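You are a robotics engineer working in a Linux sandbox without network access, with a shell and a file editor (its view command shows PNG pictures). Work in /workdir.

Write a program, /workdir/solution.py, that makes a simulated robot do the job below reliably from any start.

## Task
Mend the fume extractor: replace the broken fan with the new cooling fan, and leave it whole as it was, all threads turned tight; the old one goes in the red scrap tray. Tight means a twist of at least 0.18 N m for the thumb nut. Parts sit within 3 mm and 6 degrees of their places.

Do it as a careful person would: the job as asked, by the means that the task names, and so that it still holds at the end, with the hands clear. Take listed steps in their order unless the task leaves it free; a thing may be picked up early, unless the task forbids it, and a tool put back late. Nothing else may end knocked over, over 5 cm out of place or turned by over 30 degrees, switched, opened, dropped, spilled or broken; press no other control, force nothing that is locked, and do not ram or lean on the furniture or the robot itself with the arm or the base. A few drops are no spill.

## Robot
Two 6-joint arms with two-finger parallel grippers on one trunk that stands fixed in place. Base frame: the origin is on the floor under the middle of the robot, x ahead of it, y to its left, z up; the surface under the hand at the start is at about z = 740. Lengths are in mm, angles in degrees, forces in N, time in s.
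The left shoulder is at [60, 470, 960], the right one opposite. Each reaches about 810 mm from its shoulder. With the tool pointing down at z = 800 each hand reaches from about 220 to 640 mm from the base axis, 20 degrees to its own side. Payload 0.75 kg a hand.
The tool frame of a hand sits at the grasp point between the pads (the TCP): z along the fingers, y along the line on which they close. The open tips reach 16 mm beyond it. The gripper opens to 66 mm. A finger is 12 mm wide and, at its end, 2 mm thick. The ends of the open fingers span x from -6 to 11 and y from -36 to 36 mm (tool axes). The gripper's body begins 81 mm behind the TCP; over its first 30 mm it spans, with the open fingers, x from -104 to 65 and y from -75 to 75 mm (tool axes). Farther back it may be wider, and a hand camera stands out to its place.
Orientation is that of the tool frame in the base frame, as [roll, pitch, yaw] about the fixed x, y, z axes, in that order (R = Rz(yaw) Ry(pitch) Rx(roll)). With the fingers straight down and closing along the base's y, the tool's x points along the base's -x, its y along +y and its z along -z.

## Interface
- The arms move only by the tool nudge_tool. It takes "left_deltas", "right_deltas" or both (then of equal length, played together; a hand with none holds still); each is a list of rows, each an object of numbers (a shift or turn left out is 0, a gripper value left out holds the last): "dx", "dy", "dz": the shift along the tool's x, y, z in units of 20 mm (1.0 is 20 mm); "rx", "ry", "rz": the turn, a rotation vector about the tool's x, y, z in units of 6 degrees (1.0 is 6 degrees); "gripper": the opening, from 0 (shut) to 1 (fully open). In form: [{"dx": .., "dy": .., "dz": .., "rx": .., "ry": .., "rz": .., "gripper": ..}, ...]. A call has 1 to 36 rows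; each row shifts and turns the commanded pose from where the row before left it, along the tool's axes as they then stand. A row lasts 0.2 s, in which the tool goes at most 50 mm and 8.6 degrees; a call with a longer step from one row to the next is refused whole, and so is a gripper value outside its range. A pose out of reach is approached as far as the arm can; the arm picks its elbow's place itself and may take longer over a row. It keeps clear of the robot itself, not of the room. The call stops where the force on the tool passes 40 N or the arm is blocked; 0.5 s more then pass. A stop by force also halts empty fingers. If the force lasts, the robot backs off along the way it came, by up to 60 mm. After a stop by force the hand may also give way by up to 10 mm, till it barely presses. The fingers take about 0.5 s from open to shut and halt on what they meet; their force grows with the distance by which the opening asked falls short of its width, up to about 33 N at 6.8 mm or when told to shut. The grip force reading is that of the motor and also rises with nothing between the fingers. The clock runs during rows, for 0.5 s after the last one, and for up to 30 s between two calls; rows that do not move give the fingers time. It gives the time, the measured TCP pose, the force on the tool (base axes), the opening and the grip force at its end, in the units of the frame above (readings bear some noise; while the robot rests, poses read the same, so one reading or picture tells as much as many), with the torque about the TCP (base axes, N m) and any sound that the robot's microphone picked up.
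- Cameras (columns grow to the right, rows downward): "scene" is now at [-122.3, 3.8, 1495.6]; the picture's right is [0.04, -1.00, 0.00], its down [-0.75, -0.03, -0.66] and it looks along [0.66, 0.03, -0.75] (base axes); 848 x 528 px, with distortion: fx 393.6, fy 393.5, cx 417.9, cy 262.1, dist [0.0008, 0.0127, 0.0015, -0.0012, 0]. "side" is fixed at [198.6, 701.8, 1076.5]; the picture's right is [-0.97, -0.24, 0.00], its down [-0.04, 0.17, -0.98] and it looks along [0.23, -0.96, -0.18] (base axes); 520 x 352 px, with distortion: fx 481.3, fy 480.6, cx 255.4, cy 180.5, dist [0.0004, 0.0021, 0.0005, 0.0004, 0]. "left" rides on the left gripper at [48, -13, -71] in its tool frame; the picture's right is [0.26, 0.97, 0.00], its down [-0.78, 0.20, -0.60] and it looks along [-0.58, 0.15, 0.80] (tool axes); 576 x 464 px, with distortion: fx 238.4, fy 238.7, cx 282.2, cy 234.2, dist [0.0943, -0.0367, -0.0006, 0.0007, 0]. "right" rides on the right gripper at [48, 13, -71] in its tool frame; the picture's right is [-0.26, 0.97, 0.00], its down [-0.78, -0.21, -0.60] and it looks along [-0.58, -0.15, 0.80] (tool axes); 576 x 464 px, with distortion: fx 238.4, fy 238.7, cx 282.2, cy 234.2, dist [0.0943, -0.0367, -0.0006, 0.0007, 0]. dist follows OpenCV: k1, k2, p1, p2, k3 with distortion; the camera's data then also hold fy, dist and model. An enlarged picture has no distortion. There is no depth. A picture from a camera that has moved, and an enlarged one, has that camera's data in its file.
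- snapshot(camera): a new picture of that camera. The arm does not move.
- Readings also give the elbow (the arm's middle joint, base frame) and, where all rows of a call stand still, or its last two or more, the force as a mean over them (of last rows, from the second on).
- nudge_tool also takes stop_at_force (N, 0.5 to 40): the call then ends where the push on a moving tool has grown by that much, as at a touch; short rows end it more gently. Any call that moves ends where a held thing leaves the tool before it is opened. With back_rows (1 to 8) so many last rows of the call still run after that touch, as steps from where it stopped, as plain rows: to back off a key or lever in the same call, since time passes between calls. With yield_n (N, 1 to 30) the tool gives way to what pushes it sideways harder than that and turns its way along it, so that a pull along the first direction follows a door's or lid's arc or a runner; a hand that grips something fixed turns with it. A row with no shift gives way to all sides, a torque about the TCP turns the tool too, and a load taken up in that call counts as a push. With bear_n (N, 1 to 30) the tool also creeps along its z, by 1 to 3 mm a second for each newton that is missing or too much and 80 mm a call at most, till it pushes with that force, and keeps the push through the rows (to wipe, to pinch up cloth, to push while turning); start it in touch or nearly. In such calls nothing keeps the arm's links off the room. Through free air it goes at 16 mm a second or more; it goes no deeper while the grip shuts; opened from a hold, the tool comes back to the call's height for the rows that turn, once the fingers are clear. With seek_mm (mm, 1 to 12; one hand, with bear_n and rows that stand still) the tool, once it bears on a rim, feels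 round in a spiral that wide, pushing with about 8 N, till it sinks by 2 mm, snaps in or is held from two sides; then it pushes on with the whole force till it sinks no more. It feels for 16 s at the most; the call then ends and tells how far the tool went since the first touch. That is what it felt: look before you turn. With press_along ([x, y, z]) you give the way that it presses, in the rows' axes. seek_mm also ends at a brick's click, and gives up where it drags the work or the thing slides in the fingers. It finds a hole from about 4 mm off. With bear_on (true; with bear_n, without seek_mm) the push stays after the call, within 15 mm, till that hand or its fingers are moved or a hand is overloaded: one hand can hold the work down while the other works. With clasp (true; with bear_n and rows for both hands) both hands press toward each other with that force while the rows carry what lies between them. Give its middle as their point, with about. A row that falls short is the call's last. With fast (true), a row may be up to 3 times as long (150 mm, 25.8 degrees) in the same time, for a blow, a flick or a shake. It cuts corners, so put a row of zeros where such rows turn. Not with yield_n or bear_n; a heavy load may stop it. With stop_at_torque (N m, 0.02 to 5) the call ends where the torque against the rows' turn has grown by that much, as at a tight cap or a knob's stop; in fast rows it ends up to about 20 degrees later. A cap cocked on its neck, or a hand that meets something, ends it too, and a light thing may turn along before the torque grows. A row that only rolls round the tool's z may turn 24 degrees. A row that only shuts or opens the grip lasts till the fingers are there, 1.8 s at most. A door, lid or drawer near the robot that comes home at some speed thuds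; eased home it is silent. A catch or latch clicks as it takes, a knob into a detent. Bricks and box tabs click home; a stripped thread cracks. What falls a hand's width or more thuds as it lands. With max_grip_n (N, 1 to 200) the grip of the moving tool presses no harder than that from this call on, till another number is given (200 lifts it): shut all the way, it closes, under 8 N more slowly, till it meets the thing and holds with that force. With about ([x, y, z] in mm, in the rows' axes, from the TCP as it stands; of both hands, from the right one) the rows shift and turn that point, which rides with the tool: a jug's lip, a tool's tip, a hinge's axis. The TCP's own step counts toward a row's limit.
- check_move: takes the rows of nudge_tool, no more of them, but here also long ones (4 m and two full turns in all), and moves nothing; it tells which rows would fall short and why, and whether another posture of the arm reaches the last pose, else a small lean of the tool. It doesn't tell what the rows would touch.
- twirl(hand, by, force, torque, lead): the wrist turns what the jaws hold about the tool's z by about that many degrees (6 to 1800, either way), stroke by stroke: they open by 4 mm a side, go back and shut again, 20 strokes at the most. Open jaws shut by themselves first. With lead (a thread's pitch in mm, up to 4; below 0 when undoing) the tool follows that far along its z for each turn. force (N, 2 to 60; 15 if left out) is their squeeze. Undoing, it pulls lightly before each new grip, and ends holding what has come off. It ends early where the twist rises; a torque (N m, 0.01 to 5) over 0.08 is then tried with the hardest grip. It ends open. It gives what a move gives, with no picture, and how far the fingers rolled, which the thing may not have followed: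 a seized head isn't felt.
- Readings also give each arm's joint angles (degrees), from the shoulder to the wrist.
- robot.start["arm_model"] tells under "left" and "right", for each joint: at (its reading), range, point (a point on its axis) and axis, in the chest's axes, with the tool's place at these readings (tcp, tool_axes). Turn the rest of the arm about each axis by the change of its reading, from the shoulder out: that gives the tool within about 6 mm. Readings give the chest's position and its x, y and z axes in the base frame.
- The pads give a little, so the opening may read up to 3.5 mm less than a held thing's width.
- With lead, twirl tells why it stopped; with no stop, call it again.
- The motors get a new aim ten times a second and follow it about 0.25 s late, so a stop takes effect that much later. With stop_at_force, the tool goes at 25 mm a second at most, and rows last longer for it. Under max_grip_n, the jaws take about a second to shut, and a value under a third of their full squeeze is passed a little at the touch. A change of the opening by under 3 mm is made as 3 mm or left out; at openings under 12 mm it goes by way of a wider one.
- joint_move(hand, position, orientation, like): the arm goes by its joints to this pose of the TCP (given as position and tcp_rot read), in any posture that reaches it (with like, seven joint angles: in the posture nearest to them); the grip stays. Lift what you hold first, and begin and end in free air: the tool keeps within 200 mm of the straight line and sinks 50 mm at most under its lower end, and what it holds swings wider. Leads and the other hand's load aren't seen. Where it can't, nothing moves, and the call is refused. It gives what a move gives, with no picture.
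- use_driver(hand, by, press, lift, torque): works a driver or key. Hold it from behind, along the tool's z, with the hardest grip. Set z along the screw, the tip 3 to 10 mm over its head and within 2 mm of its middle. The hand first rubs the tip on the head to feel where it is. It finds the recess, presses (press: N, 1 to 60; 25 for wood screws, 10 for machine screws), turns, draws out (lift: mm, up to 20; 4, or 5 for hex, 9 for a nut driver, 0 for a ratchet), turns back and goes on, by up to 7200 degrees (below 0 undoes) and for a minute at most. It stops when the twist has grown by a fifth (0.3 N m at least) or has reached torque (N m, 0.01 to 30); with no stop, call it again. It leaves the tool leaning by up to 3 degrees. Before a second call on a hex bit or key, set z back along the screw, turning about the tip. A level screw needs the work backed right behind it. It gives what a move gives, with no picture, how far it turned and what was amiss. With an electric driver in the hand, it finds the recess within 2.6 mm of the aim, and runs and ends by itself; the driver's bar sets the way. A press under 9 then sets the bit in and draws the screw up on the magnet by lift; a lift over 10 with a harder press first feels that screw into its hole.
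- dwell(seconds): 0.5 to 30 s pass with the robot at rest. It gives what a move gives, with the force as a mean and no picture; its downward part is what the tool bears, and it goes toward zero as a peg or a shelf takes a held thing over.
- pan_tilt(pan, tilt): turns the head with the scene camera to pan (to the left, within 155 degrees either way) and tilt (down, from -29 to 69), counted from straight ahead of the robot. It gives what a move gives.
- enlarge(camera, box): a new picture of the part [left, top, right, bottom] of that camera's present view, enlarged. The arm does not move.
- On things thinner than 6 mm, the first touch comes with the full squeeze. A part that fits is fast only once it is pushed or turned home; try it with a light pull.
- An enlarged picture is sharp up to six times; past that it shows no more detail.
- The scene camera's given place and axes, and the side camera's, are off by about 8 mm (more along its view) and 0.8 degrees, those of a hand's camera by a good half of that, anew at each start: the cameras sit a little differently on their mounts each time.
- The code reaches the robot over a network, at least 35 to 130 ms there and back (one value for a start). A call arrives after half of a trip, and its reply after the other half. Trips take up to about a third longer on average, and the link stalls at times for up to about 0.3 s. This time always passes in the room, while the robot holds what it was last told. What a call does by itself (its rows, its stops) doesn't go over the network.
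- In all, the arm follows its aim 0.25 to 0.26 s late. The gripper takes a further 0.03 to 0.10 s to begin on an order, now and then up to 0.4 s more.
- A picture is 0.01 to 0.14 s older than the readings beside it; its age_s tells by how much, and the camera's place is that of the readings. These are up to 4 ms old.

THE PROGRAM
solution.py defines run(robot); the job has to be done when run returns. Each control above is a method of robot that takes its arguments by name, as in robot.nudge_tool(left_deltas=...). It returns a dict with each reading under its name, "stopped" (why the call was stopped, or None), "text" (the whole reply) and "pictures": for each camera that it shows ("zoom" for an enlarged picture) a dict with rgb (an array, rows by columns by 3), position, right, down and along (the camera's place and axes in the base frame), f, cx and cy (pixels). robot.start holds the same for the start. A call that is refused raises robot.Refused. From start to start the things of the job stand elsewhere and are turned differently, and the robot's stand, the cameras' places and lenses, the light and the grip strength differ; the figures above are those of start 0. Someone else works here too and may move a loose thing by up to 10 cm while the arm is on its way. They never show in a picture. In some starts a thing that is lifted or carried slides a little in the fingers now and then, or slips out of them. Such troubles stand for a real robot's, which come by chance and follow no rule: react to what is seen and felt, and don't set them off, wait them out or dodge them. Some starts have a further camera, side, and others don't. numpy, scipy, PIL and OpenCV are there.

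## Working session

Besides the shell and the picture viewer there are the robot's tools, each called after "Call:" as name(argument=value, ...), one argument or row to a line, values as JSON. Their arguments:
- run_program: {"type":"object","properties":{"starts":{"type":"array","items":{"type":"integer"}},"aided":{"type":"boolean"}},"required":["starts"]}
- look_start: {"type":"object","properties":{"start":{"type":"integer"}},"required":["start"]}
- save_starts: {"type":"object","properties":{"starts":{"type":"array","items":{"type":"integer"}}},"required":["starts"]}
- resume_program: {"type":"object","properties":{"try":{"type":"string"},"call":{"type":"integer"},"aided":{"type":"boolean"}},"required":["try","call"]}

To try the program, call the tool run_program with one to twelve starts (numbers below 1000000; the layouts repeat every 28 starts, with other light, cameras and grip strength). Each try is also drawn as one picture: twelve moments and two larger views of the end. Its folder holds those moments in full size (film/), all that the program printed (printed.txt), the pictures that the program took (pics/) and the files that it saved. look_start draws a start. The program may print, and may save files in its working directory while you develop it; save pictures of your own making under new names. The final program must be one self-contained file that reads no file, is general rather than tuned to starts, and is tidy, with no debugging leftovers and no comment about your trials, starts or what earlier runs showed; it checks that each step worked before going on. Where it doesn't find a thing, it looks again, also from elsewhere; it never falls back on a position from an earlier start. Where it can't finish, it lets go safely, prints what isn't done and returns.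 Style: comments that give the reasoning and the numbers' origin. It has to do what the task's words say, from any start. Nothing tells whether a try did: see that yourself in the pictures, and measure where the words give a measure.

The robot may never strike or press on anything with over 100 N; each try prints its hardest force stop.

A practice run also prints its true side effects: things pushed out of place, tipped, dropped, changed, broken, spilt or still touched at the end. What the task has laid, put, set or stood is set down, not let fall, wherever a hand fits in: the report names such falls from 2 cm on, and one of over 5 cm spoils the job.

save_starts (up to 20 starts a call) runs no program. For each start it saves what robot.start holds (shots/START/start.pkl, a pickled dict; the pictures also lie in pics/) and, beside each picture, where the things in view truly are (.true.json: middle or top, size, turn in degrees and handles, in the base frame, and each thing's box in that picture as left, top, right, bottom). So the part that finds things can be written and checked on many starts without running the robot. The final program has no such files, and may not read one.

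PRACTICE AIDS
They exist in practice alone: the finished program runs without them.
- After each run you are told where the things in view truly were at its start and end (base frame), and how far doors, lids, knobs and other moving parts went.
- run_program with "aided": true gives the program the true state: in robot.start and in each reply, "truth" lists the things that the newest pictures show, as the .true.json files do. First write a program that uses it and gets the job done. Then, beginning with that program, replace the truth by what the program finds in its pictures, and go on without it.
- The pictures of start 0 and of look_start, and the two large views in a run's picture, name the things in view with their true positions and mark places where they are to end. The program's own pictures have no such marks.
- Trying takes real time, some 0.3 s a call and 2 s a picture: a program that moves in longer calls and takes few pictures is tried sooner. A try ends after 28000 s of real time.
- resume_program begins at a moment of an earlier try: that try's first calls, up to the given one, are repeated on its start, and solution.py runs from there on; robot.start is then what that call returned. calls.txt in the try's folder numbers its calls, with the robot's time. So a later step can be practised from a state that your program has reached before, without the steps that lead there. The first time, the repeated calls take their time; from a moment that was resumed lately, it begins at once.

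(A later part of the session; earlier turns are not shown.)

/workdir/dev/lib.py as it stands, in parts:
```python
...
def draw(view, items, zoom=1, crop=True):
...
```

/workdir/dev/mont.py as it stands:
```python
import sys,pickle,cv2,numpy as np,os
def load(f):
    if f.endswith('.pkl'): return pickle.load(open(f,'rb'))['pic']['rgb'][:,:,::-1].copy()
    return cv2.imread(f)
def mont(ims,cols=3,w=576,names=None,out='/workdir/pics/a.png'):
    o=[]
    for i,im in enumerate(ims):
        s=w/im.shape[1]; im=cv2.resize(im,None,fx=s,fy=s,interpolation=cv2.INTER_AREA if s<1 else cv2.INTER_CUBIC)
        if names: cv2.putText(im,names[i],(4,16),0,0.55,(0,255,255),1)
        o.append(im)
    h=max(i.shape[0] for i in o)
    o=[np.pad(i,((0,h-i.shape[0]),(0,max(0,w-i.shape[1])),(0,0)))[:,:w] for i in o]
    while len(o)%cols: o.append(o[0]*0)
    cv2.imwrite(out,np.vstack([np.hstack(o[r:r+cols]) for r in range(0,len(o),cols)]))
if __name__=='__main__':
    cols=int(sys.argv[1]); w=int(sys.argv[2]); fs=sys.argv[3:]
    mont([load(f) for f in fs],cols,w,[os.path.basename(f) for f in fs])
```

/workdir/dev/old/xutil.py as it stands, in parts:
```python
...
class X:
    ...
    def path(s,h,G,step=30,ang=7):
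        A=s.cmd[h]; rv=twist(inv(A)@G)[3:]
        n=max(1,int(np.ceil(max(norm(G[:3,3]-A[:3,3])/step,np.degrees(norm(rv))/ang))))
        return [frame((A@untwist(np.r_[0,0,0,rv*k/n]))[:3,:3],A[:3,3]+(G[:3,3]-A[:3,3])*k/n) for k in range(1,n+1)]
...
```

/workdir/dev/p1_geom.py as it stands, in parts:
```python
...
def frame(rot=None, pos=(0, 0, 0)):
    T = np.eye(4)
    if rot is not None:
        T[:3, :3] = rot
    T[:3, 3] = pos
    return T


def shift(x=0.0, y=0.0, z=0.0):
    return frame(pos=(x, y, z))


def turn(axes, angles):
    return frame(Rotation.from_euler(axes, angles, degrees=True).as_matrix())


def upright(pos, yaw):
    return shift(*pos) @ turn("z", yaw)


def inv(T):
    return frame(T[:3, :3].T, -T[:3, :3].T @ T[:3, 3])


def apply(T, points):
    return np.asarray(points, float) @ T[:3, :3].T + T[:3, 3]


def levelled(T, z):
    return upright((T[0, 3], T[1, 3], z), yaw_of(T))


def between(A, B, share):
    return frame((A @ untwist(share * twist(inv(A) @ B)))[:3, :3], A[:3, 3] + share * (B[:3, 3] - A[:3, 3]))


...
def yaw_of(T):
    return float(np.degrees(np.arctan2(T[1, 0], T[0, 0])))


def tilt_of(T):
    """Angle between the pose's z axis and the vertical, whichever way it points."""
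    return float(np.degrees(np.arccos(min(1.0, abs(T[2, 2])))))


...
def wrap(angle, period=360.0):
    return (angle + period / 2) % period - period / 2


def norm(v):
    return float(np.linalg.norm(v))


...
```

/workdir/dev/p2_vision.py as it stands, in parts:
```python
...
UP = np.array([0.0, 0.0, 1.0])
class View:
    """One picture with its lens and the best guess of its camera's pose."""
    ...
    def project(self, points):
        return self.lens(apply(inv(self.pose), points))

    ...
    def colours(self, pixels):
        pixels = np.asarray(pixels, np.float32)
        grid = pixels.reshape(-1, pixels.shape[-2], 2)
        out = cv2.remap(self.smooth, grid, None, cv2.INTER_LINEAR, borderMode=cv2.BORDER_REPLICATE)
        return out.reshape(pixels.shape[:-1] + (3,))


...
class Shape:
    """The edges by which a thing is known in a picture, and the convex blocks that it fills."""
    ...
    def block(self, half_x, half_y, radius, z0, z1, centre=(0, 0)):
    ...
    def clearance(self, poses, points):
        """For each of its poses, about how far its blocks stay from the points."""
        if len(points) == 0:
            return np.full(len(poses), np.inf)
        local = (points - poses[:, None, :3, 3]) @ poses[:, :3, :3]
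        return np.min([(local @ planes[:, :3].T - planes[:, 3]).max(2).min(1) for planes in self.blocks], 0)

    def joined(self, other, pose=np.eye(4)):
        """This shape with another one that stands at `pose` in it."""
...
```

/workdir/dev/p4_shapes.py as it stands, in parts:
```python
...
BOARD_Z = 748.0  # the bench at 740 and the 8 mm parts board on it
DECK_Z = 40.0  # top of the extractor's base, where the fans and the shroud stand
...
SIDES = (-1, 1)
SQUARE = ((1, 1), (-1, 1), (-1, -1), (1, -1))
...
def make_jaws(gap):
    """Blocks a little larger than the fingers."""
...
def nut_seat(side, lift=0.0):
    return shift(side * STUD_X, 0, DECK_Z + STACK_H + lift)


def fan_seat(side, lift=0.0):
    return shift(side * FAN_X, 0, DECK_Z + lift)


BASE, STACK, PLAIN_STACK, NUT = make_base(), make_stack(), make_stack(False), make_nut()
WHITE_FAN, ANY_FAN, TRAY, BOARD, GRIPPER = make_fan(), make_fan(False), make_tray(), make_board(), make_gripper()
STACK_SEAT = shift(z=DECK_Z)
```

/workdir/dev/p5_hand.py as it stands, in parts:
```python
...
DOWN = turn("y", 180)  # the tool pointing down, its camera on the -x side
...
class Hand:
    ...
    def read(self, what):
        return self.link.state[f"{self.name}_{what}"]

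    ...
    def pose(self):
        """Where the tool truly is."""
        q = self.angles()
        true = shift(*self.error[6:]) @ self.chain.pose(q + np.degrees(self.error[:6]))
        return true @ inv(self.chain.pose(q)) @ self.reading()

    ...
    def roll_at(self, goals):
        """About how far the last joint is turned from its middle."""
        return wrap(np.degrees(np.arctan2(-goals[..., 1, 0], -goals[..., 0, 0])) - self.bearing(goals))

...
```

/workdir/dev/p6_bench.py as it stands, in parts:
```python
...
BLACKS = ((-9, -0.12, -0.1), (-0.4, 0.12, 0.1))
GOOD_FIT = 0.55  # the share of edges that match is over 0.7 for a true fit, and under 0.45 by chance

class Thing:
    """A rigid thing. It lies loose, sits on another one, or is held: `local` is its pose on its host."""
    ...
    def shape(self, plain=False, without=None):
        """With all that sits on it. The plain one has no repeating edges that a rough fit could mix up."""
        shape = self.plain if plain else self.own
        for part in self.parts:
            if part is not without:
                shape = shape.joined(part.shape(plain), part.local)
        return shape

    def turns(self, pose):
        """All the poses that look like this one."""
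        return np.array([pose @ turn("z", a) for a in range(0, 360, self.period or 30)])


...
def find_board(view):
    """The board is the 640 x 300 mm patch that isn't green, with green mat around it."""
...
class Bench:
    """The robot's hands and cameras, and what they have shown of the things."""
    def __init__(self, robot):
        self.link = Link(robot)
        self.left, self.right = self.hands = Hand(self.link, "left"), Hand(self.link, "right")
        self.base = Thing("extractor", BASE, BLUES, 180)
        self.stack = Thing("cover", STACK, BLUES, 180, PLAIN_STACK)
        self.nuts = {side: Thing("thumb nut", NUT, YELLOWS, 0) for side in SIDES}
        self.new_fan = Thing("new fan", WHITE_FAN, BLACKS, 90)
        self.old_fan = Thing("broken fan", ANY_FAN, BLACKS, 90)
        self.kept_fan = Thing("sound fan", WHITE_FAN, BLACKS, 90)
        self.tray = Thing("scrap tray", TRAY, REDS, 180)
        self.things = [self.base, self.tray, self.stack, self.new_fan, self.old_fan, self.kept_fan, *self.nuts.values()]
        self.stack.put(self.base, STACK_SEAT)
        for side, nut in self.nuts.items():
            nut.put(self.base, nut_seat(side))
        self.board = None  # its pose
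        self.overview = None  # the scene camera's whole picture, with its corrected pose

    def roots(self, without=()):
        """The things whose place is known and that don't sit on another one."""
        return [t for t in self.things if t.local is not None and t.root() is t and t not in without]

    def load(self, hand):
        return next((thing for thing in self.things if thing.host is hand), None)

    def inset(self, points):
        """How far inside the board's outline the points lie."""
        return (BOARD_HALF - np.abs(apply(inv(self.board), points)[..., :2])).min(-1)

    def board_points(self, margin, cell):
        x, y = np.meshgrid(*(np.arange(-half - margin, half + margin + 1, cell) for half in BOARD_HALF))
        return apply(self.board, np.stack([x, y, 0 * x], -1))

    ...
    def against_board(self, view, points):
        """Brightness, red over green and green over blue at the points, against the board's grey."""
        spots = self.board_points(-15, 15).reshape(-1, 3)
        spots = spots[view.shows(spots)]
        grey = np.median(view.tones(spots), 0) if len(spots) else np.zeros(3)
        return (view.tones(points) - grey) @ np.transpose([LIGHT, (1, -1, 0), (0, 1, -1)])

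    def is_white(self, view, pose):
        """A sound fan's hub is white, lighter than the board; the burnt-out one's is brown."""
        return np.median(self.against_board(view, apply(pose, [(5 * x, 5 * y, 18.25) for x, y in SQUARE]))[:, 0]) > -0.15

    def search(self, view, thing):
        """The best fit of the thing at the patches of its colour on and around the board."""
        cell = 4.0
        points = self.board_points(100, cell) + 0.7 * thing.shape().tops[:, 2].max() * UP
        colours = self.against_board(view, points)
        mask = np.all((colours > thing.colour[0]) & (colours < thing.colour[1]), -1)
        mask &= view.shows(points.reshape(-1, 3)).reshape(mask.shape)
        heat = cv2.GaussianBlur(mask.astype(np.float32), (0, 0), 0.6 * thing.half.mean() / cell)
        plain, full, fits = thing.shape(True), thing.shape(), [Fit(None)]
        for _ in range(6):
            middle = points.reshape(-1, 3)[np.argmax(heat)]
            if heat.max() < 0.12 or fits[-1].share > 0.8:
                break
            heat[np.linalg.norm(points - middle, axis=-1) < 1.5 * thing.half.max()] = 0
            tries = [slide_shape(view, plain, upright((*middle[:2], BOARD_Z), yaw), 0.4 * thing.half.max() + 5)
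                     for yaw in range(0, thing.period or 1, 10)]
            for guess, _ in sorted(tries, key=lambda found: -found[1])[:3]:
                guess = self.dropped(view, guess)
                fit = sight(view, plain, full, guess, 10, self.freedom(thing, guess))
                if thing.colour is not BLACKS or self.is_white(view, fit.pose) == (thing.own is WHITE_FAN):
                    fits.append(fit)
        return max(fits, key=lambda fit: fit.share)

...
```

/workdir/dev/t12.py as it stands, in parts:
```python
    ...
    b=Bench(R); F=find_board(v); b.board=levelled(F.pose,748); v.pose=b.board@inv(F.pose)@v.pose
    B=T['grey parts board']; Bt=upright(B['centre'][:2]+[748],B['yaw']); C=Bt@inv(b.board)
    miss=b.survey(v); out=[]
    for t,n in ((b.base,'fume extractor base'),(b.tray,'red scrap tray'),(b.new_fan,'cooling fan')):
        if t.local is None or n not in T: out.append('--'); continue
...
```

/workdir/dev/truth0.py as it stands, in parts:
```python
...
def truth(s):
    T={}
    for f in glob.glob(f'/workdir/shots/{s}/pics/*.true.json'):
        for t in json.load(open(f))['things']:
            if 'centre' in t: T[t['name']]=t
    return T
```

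```bash
cd /workdir; cat > dev/t13.py <<'E'
import sys,time; sys.path.insert(0,'/workdir/dev')
from lib import *; from truth0 import truth
class R:
    Refused=KeyError
ims=[]
for s in (0,3,9,12,15,24):
    T=truth(s); R.start=pickle.load(open(f'shots/{s}/start.pkl','rb')); v=View(R.start['pictures']['scene']); t0=time.time()
    b=Bench(R); F=find_board(v); b.board=levelled(F.pose,748); v.pose=b.board@inv(F.pose)@v.pose
    f=b.search(v,b.new_fan); print(s,f.share,f.count,None if f.pose is None else f.pose[:3,3],T['cooling fan']['centre'])
    if f.pose is not None: ims.append(draw(v,[(WHITE_FAN,f.pose)],zoom=12))
mont(ims,3,400)
E
python3 dev/t13.py
```

```text
0 0.0 0 None [346.0, -87.0, 758.0]
3 0.0 0 None [512.0, -101.0, 758.0]
9 0.0 0 None [291.0, -242.0, 758.0]
12 0.0 0 None [489.0, -198.0, 758.0]
15 0.0 0 None [293.0, -117.0, 758.0]
24 0.0 0 None [334.0, -110.0, 757.0]Traceback (most recent call last):
  File "/workdir/dev/t13.py", line 11, in <module>
    mont(ims,3,400)
    ~~~~^^^^^^^^^^^
  File "/workdir/dev/mont.py", line 11, in mont
    h=max(i.shape[0] for i in o)
ValueError: max() iterable argument is empty
```

View /workdir/pics/a.png

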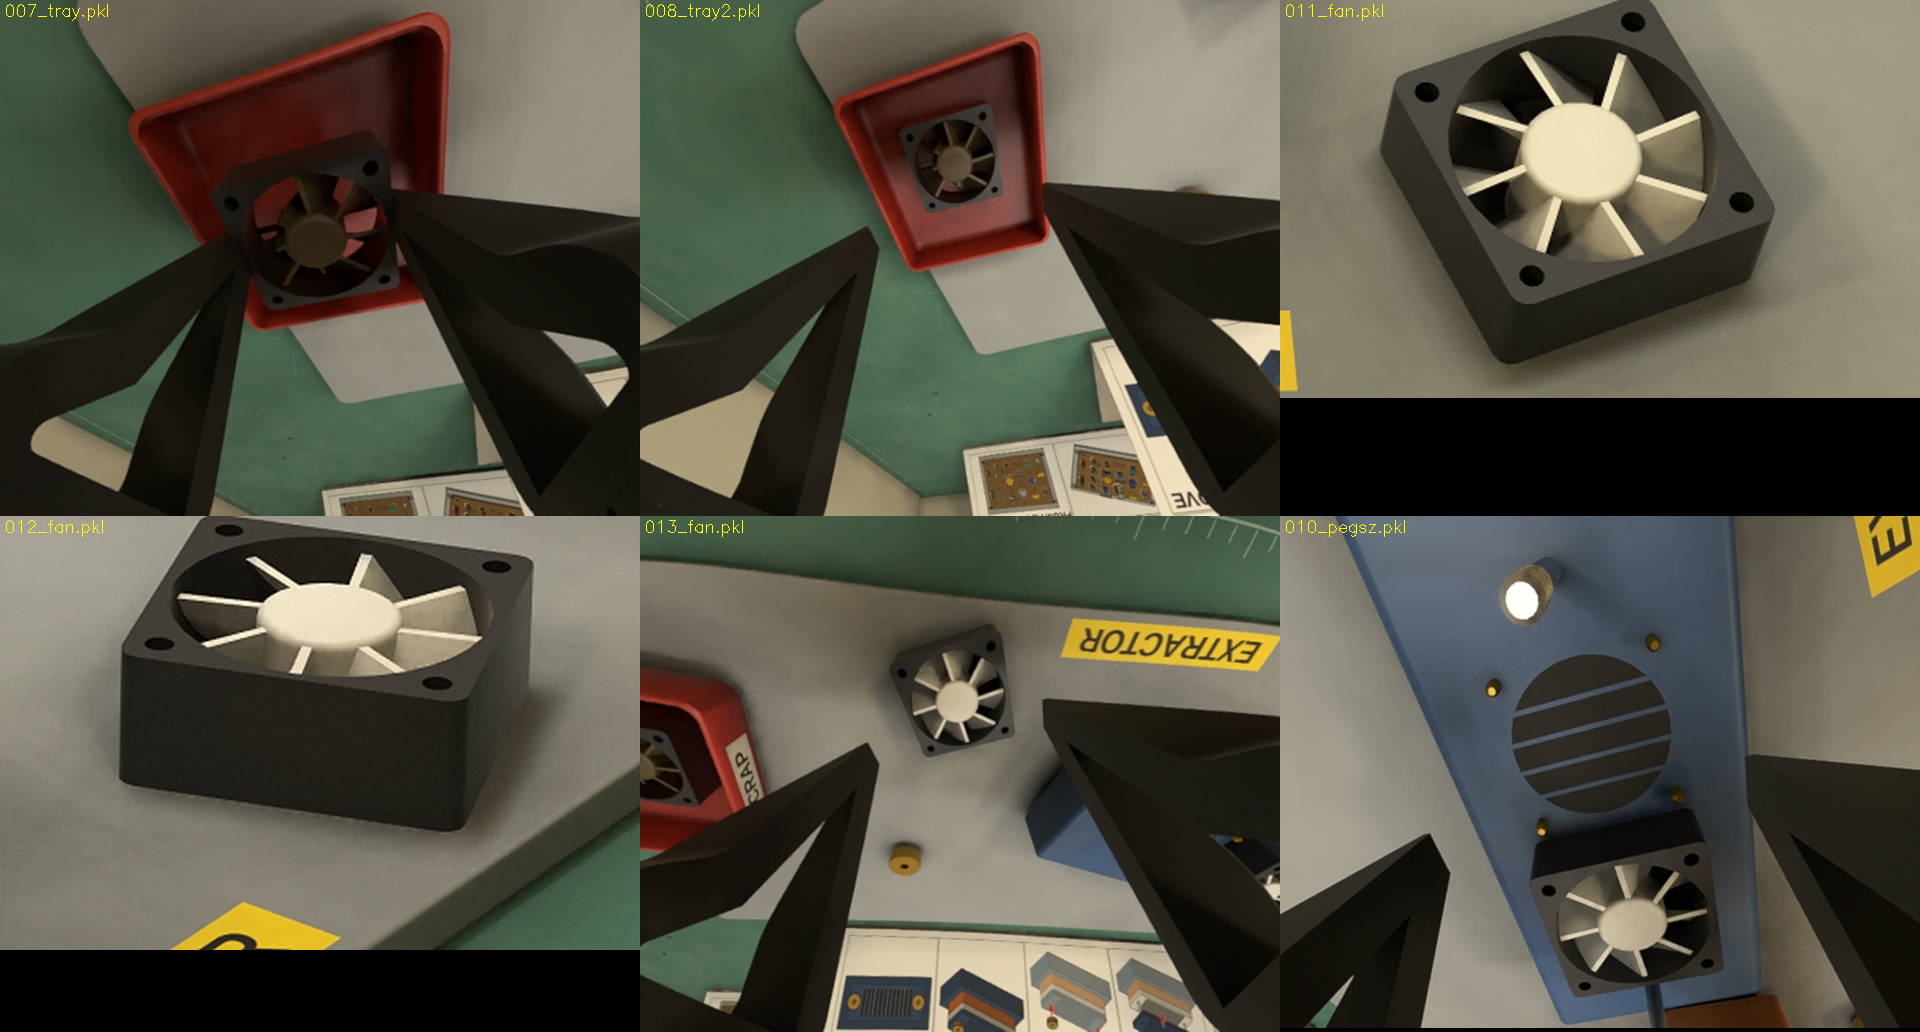

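```bash
cd /workdir; python3 - <<'E'
s=open('dev/p6_bench.py').read()
s=s.replace('''GOOD_FIT =''','''WHITES = ((0.1, -0.12, -0.1), (9, 0.12, 0.12))
GOOD_FIT =''')
s=s.replace('Thing("new fan", WHITE_FAN, BLACKS, 90)','Thing("new fan", WHITE_FAN, WHITES, 90)').replace('Thing("sound fan", WHITE_FAN, BLACKS, 90)','Thing("sound fan", WHITE_FAN, WHITES, 90)')
s=s.replace('''        heat = cv2.GaussianBlur(mask.astype(np.float32), (0, 0), 0.6 * thing.half.mean() / cell)
''','''        near, far = (cv2.GaussianBlur(mask.astype(np.float32), (0, 0), k * thing.half.mean() / cell) for k in (0.6, 1.5))
        heat = near - 1.5 * far  # high for a patch of the thing's size that stands by itself
''')
s=s.replace("heat.max() < 0.12","heat.max() < 0.03")
s=s.replace("if thing.colour is not BLACKS or self.is_white(view, fit.pose) == (thing.own is WHITE_FAN):","if thing is not self.old_fan or not self.is_white(view, fit.pose):")
open('dev/p6_bench.py','w').write(s)
E
python3 dev/t13.py; python3 dev/t12.py | cut -d'|' -f3
```

```text
0 0.6789473684210526 129 [339.12 -90.46 748.42] [346.0, -87.0, 758.0]
3 0.6169154228855721 124 [528.88 -96.75 748.29] [512.0, -101.0, 758.0]
9 0.31221719457013575 69 [594.27 -67.8  748.78] [291.0, -242.0, 758.0]
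12 0.38308457711442784 77 [610.22 160.73 747.49] [489.0, -198.0, 758.0]
15 0.4126984126984127 78 [ 653.81 -147.22  751.71] [293.0, -117.0, 758.0]
24 0.8888888888888888 96 [648.29  57.57 726.48] [334.0, -110.0, 757.0]
  -4.5  -0.0   0.8 tilt  0 [] 3.4
 -- ['new fan'] 3.4
 -- ['new fan'] 3.2
   1.2  -1.9  -1.1 tilt  0 [] 2.9
 -- ['new fan'] 2.4
 -- ['new fan'] 2.7
 -- ['new fan'] 2.5
   3.1  -1.6  -0.5 tilt  0 [] 2.5
 -- ['new fan'] 2.8
 -- ['new fan'] 2.8
 -- ['new fan'] 2.7
  -5.3   0.7   0.1 tilt  0 [] 3.1
 -- ['new fan'] 3.4
 -- ['new fan'] 2.9
  -6.5  -1.3  -2.2 tilt  6 ['scrap tray'] 3.6
 -- ['new fan'] 3.6
 -- ['new fan'] 3.3
 -- ['new fan'] 3.7
  -4.3  -0.2   1.2 tilt  0 [] 3.2
 -- ['new fan'] 3.1
  -3.9  -0.8   0.4 tilt  0 [] 2.3
   6.7   0.7  -2.2 tilt  5 [] 4.2
 -- ['new fan'] 3.2
  -1.9   0.7  -0.8 tilt  3 [] 2.8
 325.9 164.4   8.5 tilt 42 [] 2.3
 -- ['new fan'] 2.9
 -- ['new fan'] 2.8
   1.9  -0.6  -1.1 tilt  2 [] 2.3
```

```bash
cd /workdir; python3 - <<'E'
s=open('dev/p6_bench.py').read()
s=s.replace('''WHITES = ((0.1, -0.12, -0.1), (9, 0.12, 0.12))
''','').replace("WHITES","BLACKS")
s=s.replace("if thing is not self.old_fan or not self.is_white(view, fit.pose):","""lies = tilt_of(fit.pose) < 22 and abs(fit.pose[2, 3] - BOARD_Z + 3) < 9
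                if lies and (thing.colour is not BLACKS or self.is_white(view, fit.pose) == (thing.own is WHITE_FAN)):""")
s=s.replace("heat = near - 1.5 * far","heat = near - far")
open('dev/p6_bench.py','w').write(s)
E
python3 dev/t13.py; python3 dev/t12.py | cut -d'|' -f3 | paste - - 
```

```text
0 0.0 0 None [346.0, -87.0, 758.0]
3 0.6169154228855721 124 [527.   -96.5  750.53] [512.0, -101.0, 758.0]
9 0.0 0 None [291.0, -242.0, 758.0]
12 0.0 0 None [489.0, -198.0, 758.0]
15 0.0 0 None [293.0, -117.0, 758.0]
24 0.21145374449339208 48 [ 569.77 -159.85  747.97] [334.0, -110.0, 757.0]
 -- ['new fan'] 3.6	 -- ['new fan'] 3.5
 -- ['new fan'] 3.6	  -0.7  -1.6  -1.5 tilt  0 [] 3.1
 -- ['new fan'] 3.2	 -- ['new fan'] 3.3
 -- ['new fan'] 3.0	 -- ['new fan'] 3.7
   1.5   0.3   0.3 tilt  0 [] 3.2	 -- ['new fan'] 3.0
 -- ['new fan'] 3.9	 -- ['new fan'] 5.0
 -- ['new fan'] 4.4	 -- ['new fan'] 3.0
 -- ['scrap tray', 'new fan'] 3.8	 -- ['new fan'] 4.1
 -- ['new fan'] 4.6	   1.6  -0.8   1.0 tilt  0 [] 3.8
 -- ['new fan'] 3.7	  -3.5   0.6  -0.4 tilt  0 [] 4.4
 -- ['new fan'] 2.9	 -- ['new fan'] 3.8
  -4.1   0.1  -0.5 tilt  0 [] 3.8	 -- ['new fan'] 3.8
 -- ['new fan'] 4.3	 -- ['new fan'] 3.3
 -- ['new fan'] 2.9	 -- ['new fan'] 4.8
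```

```bash
cd /workdir; cat > dev/t13.py <<'E'
import sys,time; sys.path.insert(0,'/workdir/dev')
from lib import *; from truth0 import truth
class R:
    Refused=KeyError
ims=[]
for s in (0,9,15,24):
    T=truth(s); R.start=pickle.load(open(f'shots/{s}/start.pkl','rb')); v=View(R.start['pictures']['scene']); t0=time.time()
    b=Bench(R); F=find_board(v); b.board=levelled(F.pose,748); v.pose=b.board@inv(F.pose)@v.pose
    P=b.board_points(100,2)+14*UP; c=b.against_board(v,P); m=np.all((c>BLACKS[0])&(c<BLACKS[1]),-1)
    ims+= [v.colours(v.project(P))[:,:,::-1].astype(np.uint8), np.dstack([m]*3).astype(np.uint8)*255]
mont(ims,4,420)
E
python3 dev/t13.py
```

```text
(no output)
```

View /workdir/pics/a.png

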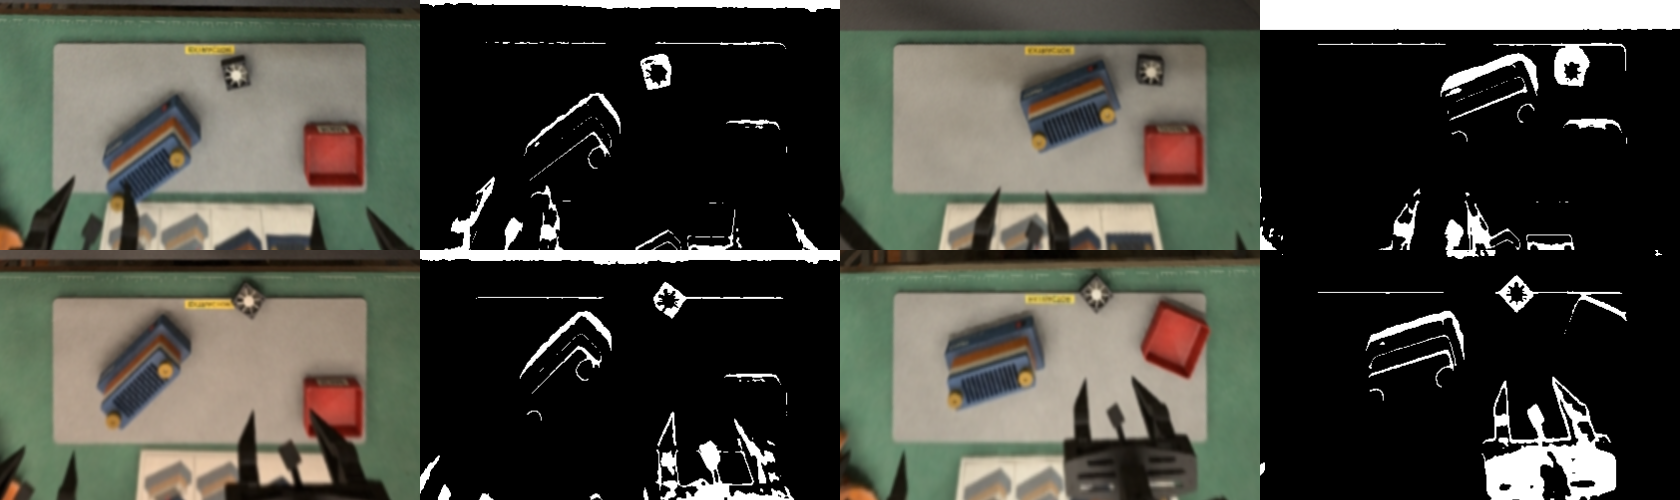

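```bash
cd /workdir; python3 - <<'E'
s=open('dev/p6_bench.py').read()
a=s.index("        near, far = "); b=s.index("        plain, full, fits")
s=s[:a]+'''        # The heat is high at a patch of the thing's size with little of that colour around it.
        steps = np.arange(-2.4, 2.4, cell / thing.half.max())
        radius = np.hypot(*np.meshgrid(steps, steps))
        disc, ring = radius < 1.2, np.abs(radius - 2) < 0.3
        heat = cv2.filter2D(mask.astype(np.float32), -1, disc / disc.sum() - 1.5 * ring / ring.sum())
'''+s[b:]
s=s.replace("heat.max() < 0.03","heat.max() < 0.05")
open('dev/p6_bench.py','w').write(s)
E
python3 dev/t12.py | cut -d'|' -f3 | paste - - 
```

```text
  -4.3  -0.1   0.6 tilt  0 [] 3.5	  -6.7   0.5  -1.0 tilt  2 [] 3.4
   1.4  -1.8  -0.1 tilt  3 [] 3.5	   1.5  -1.9  -1.4 tilt  0 [] 3.2
   2.0   0.2  -1.0 tilt  0 [] 2.4	   3.8  -1.1   0.9 tilt  0 [] 3.3
   3.1  -1.2   0.1 tilt  0 [] 2.9	   3.1  -1.6  -0.5 tilt  0 [] 3.0
   2.9   0.1   0.5 tilt  0 [] 3.5	  -4.1   0.1   1.1 tilt  0 [] 3.0
   5.0  -3.0   2.2 tilt  0 [] 3.6	  -5.3   0.7   0.1 tilt  0 [] 2.8
  -2.6  -1.2  -1.4 tilt  0 [] 2.8	   2.8  -0.4   0.6 tilt  0 [] 3.3
  -6.5  -1.3  -2.2 tilt  6 ['scrap tray'] 3.4	   3.1   0.2  -0.9 tilt  8 [] 3.6
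   1.3  -0.3   0.4 tilt  1 [] 3.5	   1.8  -1.3   0.6 tilt  0 [] 3.3
  -4.3  -0.2   1.2 tilt  0 [] 3.3	  -2.4   0.1  -0.4 tilt  0 [] 3.4
  -3.9  -0.8   0.4 tilt  0 [] 2.5	   6.7   0.8  -2.0 tilt  5 [] 3.6
  -4.1   0.1  -0.6 tilt  0 [] 3.3	  -2.6   0.8  -1.1 tilt  3 [] 3.2
  -7.9   1.1  -1.4 tilt  7 [] 3.7	  -3.6  -0.9  -0.1 tilt  0 [] 2.7
 -- ['new fan'] 3.1	   2.1  -0.6  -0.9 tilt  2 [] 3.0
```

```bash
cd /workdir; cat > dev/p7_plan.py <<'E'


# ----------------------------------------------------------------------------------------------
# Choosing hands, grips and places
# ----------------------------------------------------------------------------------------------

TRAVEL_Z = 900.0  # the nuts' tops are at 849, and a held part hangs up to 25 mm under the TCP
PAD = np.array([2.5, 0.0, 9.0])  # the middle of the patch where a finger touches, in the tool frame
NUT_GRIP = shift(z=21) @ DOWN  # on the nut's axis, the fingertips 5 mm above what it stands on
SLACK = 13.0  # nearer to its full stretch than this, the arm is hard to steer


def grip_at(lean, x=0.0, z=13.0):
    """The tool's pose on a flat-sided thing. A lean about the closing line adds 3 mm of reach a degree."""
    return shift(x, 0, z) @ DOWN @ turn("y", lean) @ shift(*-PAD)


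BOX_GRIPS = [grip_at(lean) for lean in (0, 8, -8, 16, -16, 23, -23, 30)]
# The whole extractor is held by its shroud, anywhere along it.
SLIDE_GRIPS = [grip_at(lean, x, DECK_Z + 13) for lean in (0, 12, -12, 24, -24) for x in (0, -25, 25, -50, 50)]


def raised(tools):
    tools = np.array(tools)
    tools[..., 2, 3] = np.maximum(tools[..., 2, 3], TRAVEL_Z)
    return tools


def both_ways(pose):
    return np.array([pose, pose @ turn("z", 180)])


class Stop:
    """A place where a thing is to be taken or left: the poses that will do, and what it sits on there."""

    def __init__(self, poses, host=None, costs=0.0, room=15.0):
        self.poses, self.host, self.costs, self.room = np.array(poses), host, costs, room


class Planner:
    def __init__(self, bench):
        self.bench = bench

    def opening(self, thing):
        """The fingers' gap around a thing: 5 mm or more a side, as far as the gripper opens."""
        return {0: 38.0, 90: 62.0, 180: 66.0}[thing.period]

    def obstacles(self, *without):
        return np.vstack([np.zeros((0, 3))] + [apply(t.pose(), t.shape().tops) for t in self.bench.roots(without)])

    def ease(self, hand, tools):
        """From 0 down to -2 for poses of the tool that the hand can come down on, else minus infinity."""
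        slack = np.minimum(hand.slack(tools), hand.slack(raised(tools)))
        roll = np.abs(hand.roll_at(tools))
        return np.where((slack > SLACK) & (roll < 160), -(np.maximum(40 - slack, 0) / 22) ** 2 - (roll / 220) ** 2, -np.inf)

    def rate(self, hand, thing, grip, stop):
        """How well each pose of the stop suits this grip: by reach, and by room for fingers and gripper."""
        tools = stop.poses @ grip
        scores = self.ease(hand, tools) - stop.costs
        able = np.isfinite(scores)
        if able.any():
            column = Shape()
            column.block(*thing.half, min(thing.half.min(), 12) if thing.period == 0 else 3, 0, 120)
            others = self.obstacles(thing, stop.host)
            room = make_jaws(self.opening(thing)).joined(column, inv(grip)).clearance(tools[able], others)
            if stop.host is not None:
                others = np.vstack([others, apply(stop.host.pose(), stop.host.shape().tops)])
            above = np.minimum(GRIPPER.clearance(tools[able], others), GRIPPER.clearance(grip[None], thing.shape().tops))
            crowding = np.maximum(1 - room / stop.room, 0) ** 2 + np.maximum(1 - above / 15, 0) ** 2
            scores[able] -= np.where((room > 1) & (above > 4), 4 * crowding, np.inf)
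        return scores

    def choose(self, thing, grips, *stops, hands=None):
        """The best hand and grip for all these stops, with the thing's pose at each; None if there is none."""
        best, choice = -np.inf, None
        for hand in hands or self.bench.hands:
            for grip in grips:
                total, poses = -(tilt_of(grip) / 16) ** 2, []
                for stop in stops:
                    if total > best:
                        scores = self.rate(hand, thing, grip, stop)
                        total += scores.max()
                        poses.append(stop.poses[np.argmax(scores)])
                if total > best:
                    best, choice = total, (hand, grip, poses)
        return choice

    def stop_of(self, thing):
        """Where the thing is now. On the extractor, a fan can only be taken by its two free sides."""
        host = thing.host if isinstance(thing.host, Thing) else None
        return Stop(both_ways(thing.pose()) if host is self.bench.base and thing.period else thing.turns(thing.pose()), host)

    def free_spots(self, thing, near):
        """The places on the board where the whole thing has room, the nearer to a point the better."""
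        middles = self.bench.board_points(-10, 20).reshape(-1, 3)
        turned = [levelled(self.bench.board, 0)[:3, :3] @ turn("z", a)[:3, :3] for a in range(0, 360, 30)]
        poses = np.array([frame(rot, middle) for middle in middles[np.linalg.norm(middles - near, axis=1) < 330] for rot in turned])
        corners = np.array([[sx * thing.half[0], sy * thing.half[1], 0, 1] for sx, sy in SQUARE])
        poses = poses[self.bench.inset((corners @ poses.transpose(0, 2, 1))[..., :3]).min(1) > 8]
        return Stop(poses, costs=np.linalg.norm(poses[:, :2, 3] - near[:2], axis=1) / 100, room=45)

    def slide_plan(self, goal):
        """Hand, grip and the poses on the way for sliding the extractor to the goal; None if it can't be done."""
        base = self.bench.base
        way = np.array([between(base.pose(), goal, share) for share in np.linspace(0, 1, 7)])
        room = BASE.clearance(way, self.obstacles(base) * [1, 1, 0] + (BOARD_Z + 20) * UP)
        if room.min() < min(10, room[0] - 1, room[-1] - 1):
            return None
        best, choice = -np.inf, None
        for hand in self.bench.hands:
            for grip in [flip @ grip for grip in SLIDE_GRIPS for flip in both_ways(np.eye(4))]:
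                total = -(tilt_of(grip) / 16) ** 2 - (grip[0, 3] / 60) ** 2
                if total + self.ease(hand, way @ grip).min() > best:
                    total += self.rate(hand, base, grip, Stop(way)).min()
                    if total > best:
                        best, choice = total, (hand, grip)
        return choice

    def working_pose(self):
        """Where the extractor should stand for the repair, as near as may be to where it does.

        A nut needs an upright tool, which only reaches 580 mm; the cover and the fans allow a lean."""
        bench, base = self.bench, self.bench.base
        now = base.pose()
        poses = np.array([now] + [upright((x, y, BOARD_Z), yaw_of(now) + a) for x in range(340, 500, 10)
                                  for y in range(-100, 121, 10) for a in range(-120, 121, 10)])

        def easiest(hands, seat, grips):
            return np.max([self.ease(hand, poses @ seat @ turned @ grip) - (tilt_of(grip) / 16) ** 2
                           for hand in hands for grip in grips for turned in both_ways(np.eye(4))], 0)
        scores = easiest(bench.hands, STACK_SEAT, BOX_GRIPS[:6])
        for side in SIDES:
            scores += 1.5 * easiest(bench.hands, nut_seat(side), [NUT_GRIP])
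            # The right hand, on the tray's side, changes the fan. A lean the other way would put its camera on a stud.
            scores += 0.7 * easiest([bench.right], fan_seat(side), [grip_at(lean) for lean in (0, 8, 16, 23)])
        corners = np.array([[90 * sx, 42 * sy, 0, 1] for sx, sy in SQUARE])
        overhang = np.maximum(-bench.inset((corners @ poses.transpose(0, 2, 1))[..., :3]).min(1), 0)
        turned = np.abs(wrap(np.degrees(np.arctan2(poses[:, 1, 0], poses[:, 0, 0])) - yaw_of(now)))
        scores[1:] -= (1.0 + np.linalg.norm(poses[:, :2, 3] - now[:2, 3], axis=1) / 100 + turned / 60 + overhang / 25)[1:]
        scores[bench.inset(poses[:, :3, 3]) < 35] = -np.inf
        ranked = [k for k in np.argsort(-scores) if np.isfinite(scores[k])]
        room = BASE.clearance(poses[ranked], self.obstacles(base) * [1, 1, 0] + (BOARD_Z + 20) * UP)
        scores[ranked] -= np.where(room > 10, np.maximum(1 - room / 40, 0) * 2, np.inf)
        for k in np.argsort(-scores)[:300]:
            if np.isfinite(scores[k]) and (k == 0 or self.slide_plan(poses[k])):
                return poses[k]
        return None
E
cat > dev/t14.py <<'E'
import sys,time; sys.path.insert(0,'/workdir/dev')
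from lib import *; from truth0 import truth
class R:
    Refused=KeyError
def setup(s):
    T=truth(s); R.start=pickle.load(open(f'shots/{s}/start.pkl','rb')); b=Bench(R)
    T.setdefault('red scrap tray',dict(centre=[675,-180,763],yaw=-45))
    P=lambda n:upright(T[n]['centre'][:2]+[748],T[n]['yaw'])
    b.board=P('grey parts board')
    for t,n in ((b.base,'fume extractor base'),(b.tray,'red scrap tray'),(b.new_fan,'cooling fan')): b.lay(t,P(n),1)
    return b,Planner(b)
def lean(g): return '%+d'%round(np.degrees(np.arcsin((g[:3,2]@g[:3,0]*0+ -g[2,0]))))
def c(ch): return 'NONE' if ch is None else ch[0].name[0]+lean(ch[1])
if __name__=='__main__':
  for s in range(28):
    b,p=setup(s); t0=time.time(); X0=b.base.pose(); W=p.working_pose()
    if W is None: print(s,'NONE'); continue
    sp=p.slide_plan(W); t1=time.time()-t0
    out=[s,np.r_[X0[:2,3],yaw_of(X0)].round(),'->',np.r_[W[:2,3],yaw_of(W)].round(),'stay' if np.allclose(W,X0) else c(sp)+' x%d'%sp[1][0,3]]
    b.lay(b.base,W,1)
    for side,n in b.nuts.items():
        ch=p.choose(n,[NUT_GRIP],p.stop_of(n)); out.append(ch[0].name[0]+'%d'%ch[0].slack(raised(ch[2][0]@NUT_GRIP)))
        ch=p.choose(n,[NUT_GRIP],p.free_spots(n,n.pose()[:3,3]),hands=[ch[0]]); b.lay(n,ch[2][0],1)
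    ch=p.choose(b.stack,BOX_GRIPS,p.stop_of(b.stack)); out.append('cover '+c(ch))
    ch=p.choose(b.stack,[ch[1]],p.free_spots(b.stack,W[:3,3]),hands=[ch[0]]); out.append(None if ch is None else np.r_[ch[2][0][:2,3],yaw_of(ch[2][0])].round())
    if ch: b.lay(b.stack,ch[2][0],1)
    for side in SIDES:
        b.old_fan.put(b.base,fan_seat(side))
        tray=Stop([b.tray.pose()@shift(z=4)@turn('z',a) for a in range(0,360,15)],b.tray)
        out.append(c(p.choose(b.old_fan,BOX_GRIPS,p.stop_of(b.old_fan),tray))+'/'+c(p.choose(b.new_fan,BOX_GRIPS,p.stop_of(b.new_fan),Stop(both_ways(W@fan_seat(side)),b.base))))
    print(*out,'%.0fs %.0fs'%(t1,time.time()-t0))
E
python3 dev/t14.py
```

```text
0 [ 479.   77. -127.] -> [350.  70. -97.] l+0 x-22 l135 l43 cover l+0 [510. 232.  -1.] r-23/r-23 r-8/r+8 1s 2s
1 [ 461.  -62. -101.] -> [ 400. -100. -101.] r+0 x22 r28 r135 cover r+0 [ 499. -130.  -89.] r+0/r+0 r+0/r+0 1s 2s
2 [468.  71. -50.] -> [400. -40. -50.] l+0 x-47 l39 r48 cover r+0 [ 386. -207.    0.] r+0/r+0 r+0/r+0 1s 2s
3 [461. 110. -74.] -> [360. -30. -74.] l+0 x-22 l65 r92 cover r+0 [ 521. -237.   88.] r+0/r-8 r+0/r-8 1s 2s
4 [387. -53. -92.] -> [387. -53. -92.] stay l23 r106 cover r+0 [ 498. -287.   92.] r+0/r+0 r+0/r+0 1s 3s
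5 [ 474.  -84. -117.] -> [ 360.  -40. -107.] r+0 x22 l37 r121 cover r+0 [ 524. -156.   90.] r+0/r+0 r+0/r+0 1s 2s
6 [400. -75. -74.] -> [400. -75. -74.] stay r28 r96 cover r+0 None r+0/r+0 r+0/r+0 1s 2s
7 [460.  27. -72.] -> [350. -20. -72.] l+0 x-47 l79 r89 cover r+0 [ 385. -270.   63.] r+0/r+0 r+0/r+0 1s 2s
8 [460.  19. -89.] -> [410. -30. -79.] l-12 x-29 l35 r64 cover r+0 [ 295. -220.   90.] r-8/r-8 r+0/r+0 1s 3s
9 [ 343.  -79. -111.] -> [ 343.  -79. -111.] stay r41 r162 cover r+0 None r+0/r+0 r+0/r+0 1s 3s
10 [481. -49. -53.] -> [440. -90. -53.] l+24 x-51 r37 r54 cover r+0 [ 508. -321.  -30.] r+0/r+0 r+0/r+0 1s 3s
11 [ 478.  -74. -121.] -> [ 380.  -90. -171.] r+0 x22 r40 r134 cover r+0 [ 492. -307.    1.] r+0/r-8 r+0/r-16 1s 3s
12 [451.  63. -97.] -> [360. -40. -97.] l+0 x-47 l45 r116 cover r+0 [ 461. -106.   61.] r+0/r+0 r+0/r+0 1s 2s
13 [426. -14. -82.] -> [360. -40. -82.] r+0 x47 l54 r106 cover r+0 [ 505. -110.  -30.] r+0/r+0 r+0/r+0 1s 2s
14 [481.  97.   5.] -> [420.  50.  35.] l+0 x-22 l36 l24 cover l+0 [392. 237. -45.] r-30/r-16 NONE/r-23 0s 2s
15 [ 414.   89. -134.] -> [390. -40. -74.] l+0 x-47 l41 r80 cover r+0 [ 505. -170.    0.] r+0/r+0 r+0/r+0 1s 2s
16 [480. -95. -67.] -> [ 460. -100.  -57.] r+0 x22 r28 r49 cover r+0 None r+0/r+0 r+0/r+0 0s 2s
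17 [410. -45. -37.] -> [410. -45. -37.] stay r35 r30 cover r+0 [ 399. -208.   60.] r+0/r+0 r+0/r+0 1s 3s
18 [ 471.  -80. -107.] -> [ 430. -100.  -67.] r+0 x22 r36 r83 cover r+0 [ 342. -350.   91.] r+0/r+0 r+0/r+0 1s 3s
19 [ 408.  -42. -111.] -> [ 350.  -40. -111.] r+0 x-2 l39 r128 cover r+0 [ 442. -217.    1.] r+0/r+0 r+0/r+0 1s 3s
20 [ 405.    4. -105.] -> [ 405.    4. -105.] stay l45 r60 cover l-8 [370. 215.   2.] r-16/r-16 r+0/r+8 1s 2s
21 NONE
22 [442. -82. -51.] -> [442. -82. -51.] stay r32 r46 cover r+0 [297. -82.  91.] r+0/r+0 r+0/r+0 1s 3s
23 [421.   7. -77.] -> [400. -40. -67.] r-12 x29 l38 r66 cover r+0 [ 505. -170.   -1.] r+0/r+0 r+0/r+0 1s 2s
24 [ 443.   94. -106.] -> [410. -30. -66.] l+0 x-47 l40 r51 cover r-8 [ 592. -242.  -89.] r-8/r-8 r+0/r+8 1s 2s
25 [434.   6. -56.] -> [400. -40. -46.] l+0 x-47 l38 r44 cover r+0 [ 369. -303.   91.] r+0/r-8 r+0/r-8 1s 2s
26 [388.  56. -89.] -> [340. -20. -89.] l+0 x-22 l77 r108 cover r+0 [ 438. -171.   91.] r+0/r-8 r+0/r-8 1s 2s
27 [454. -79. -58.] -> [430. -90. -58.] r+0 x-2 r38 r67 cover r+0 [ 503. -283.  -61.] r+0/r+0 r+0/r+0 1s 3s
```

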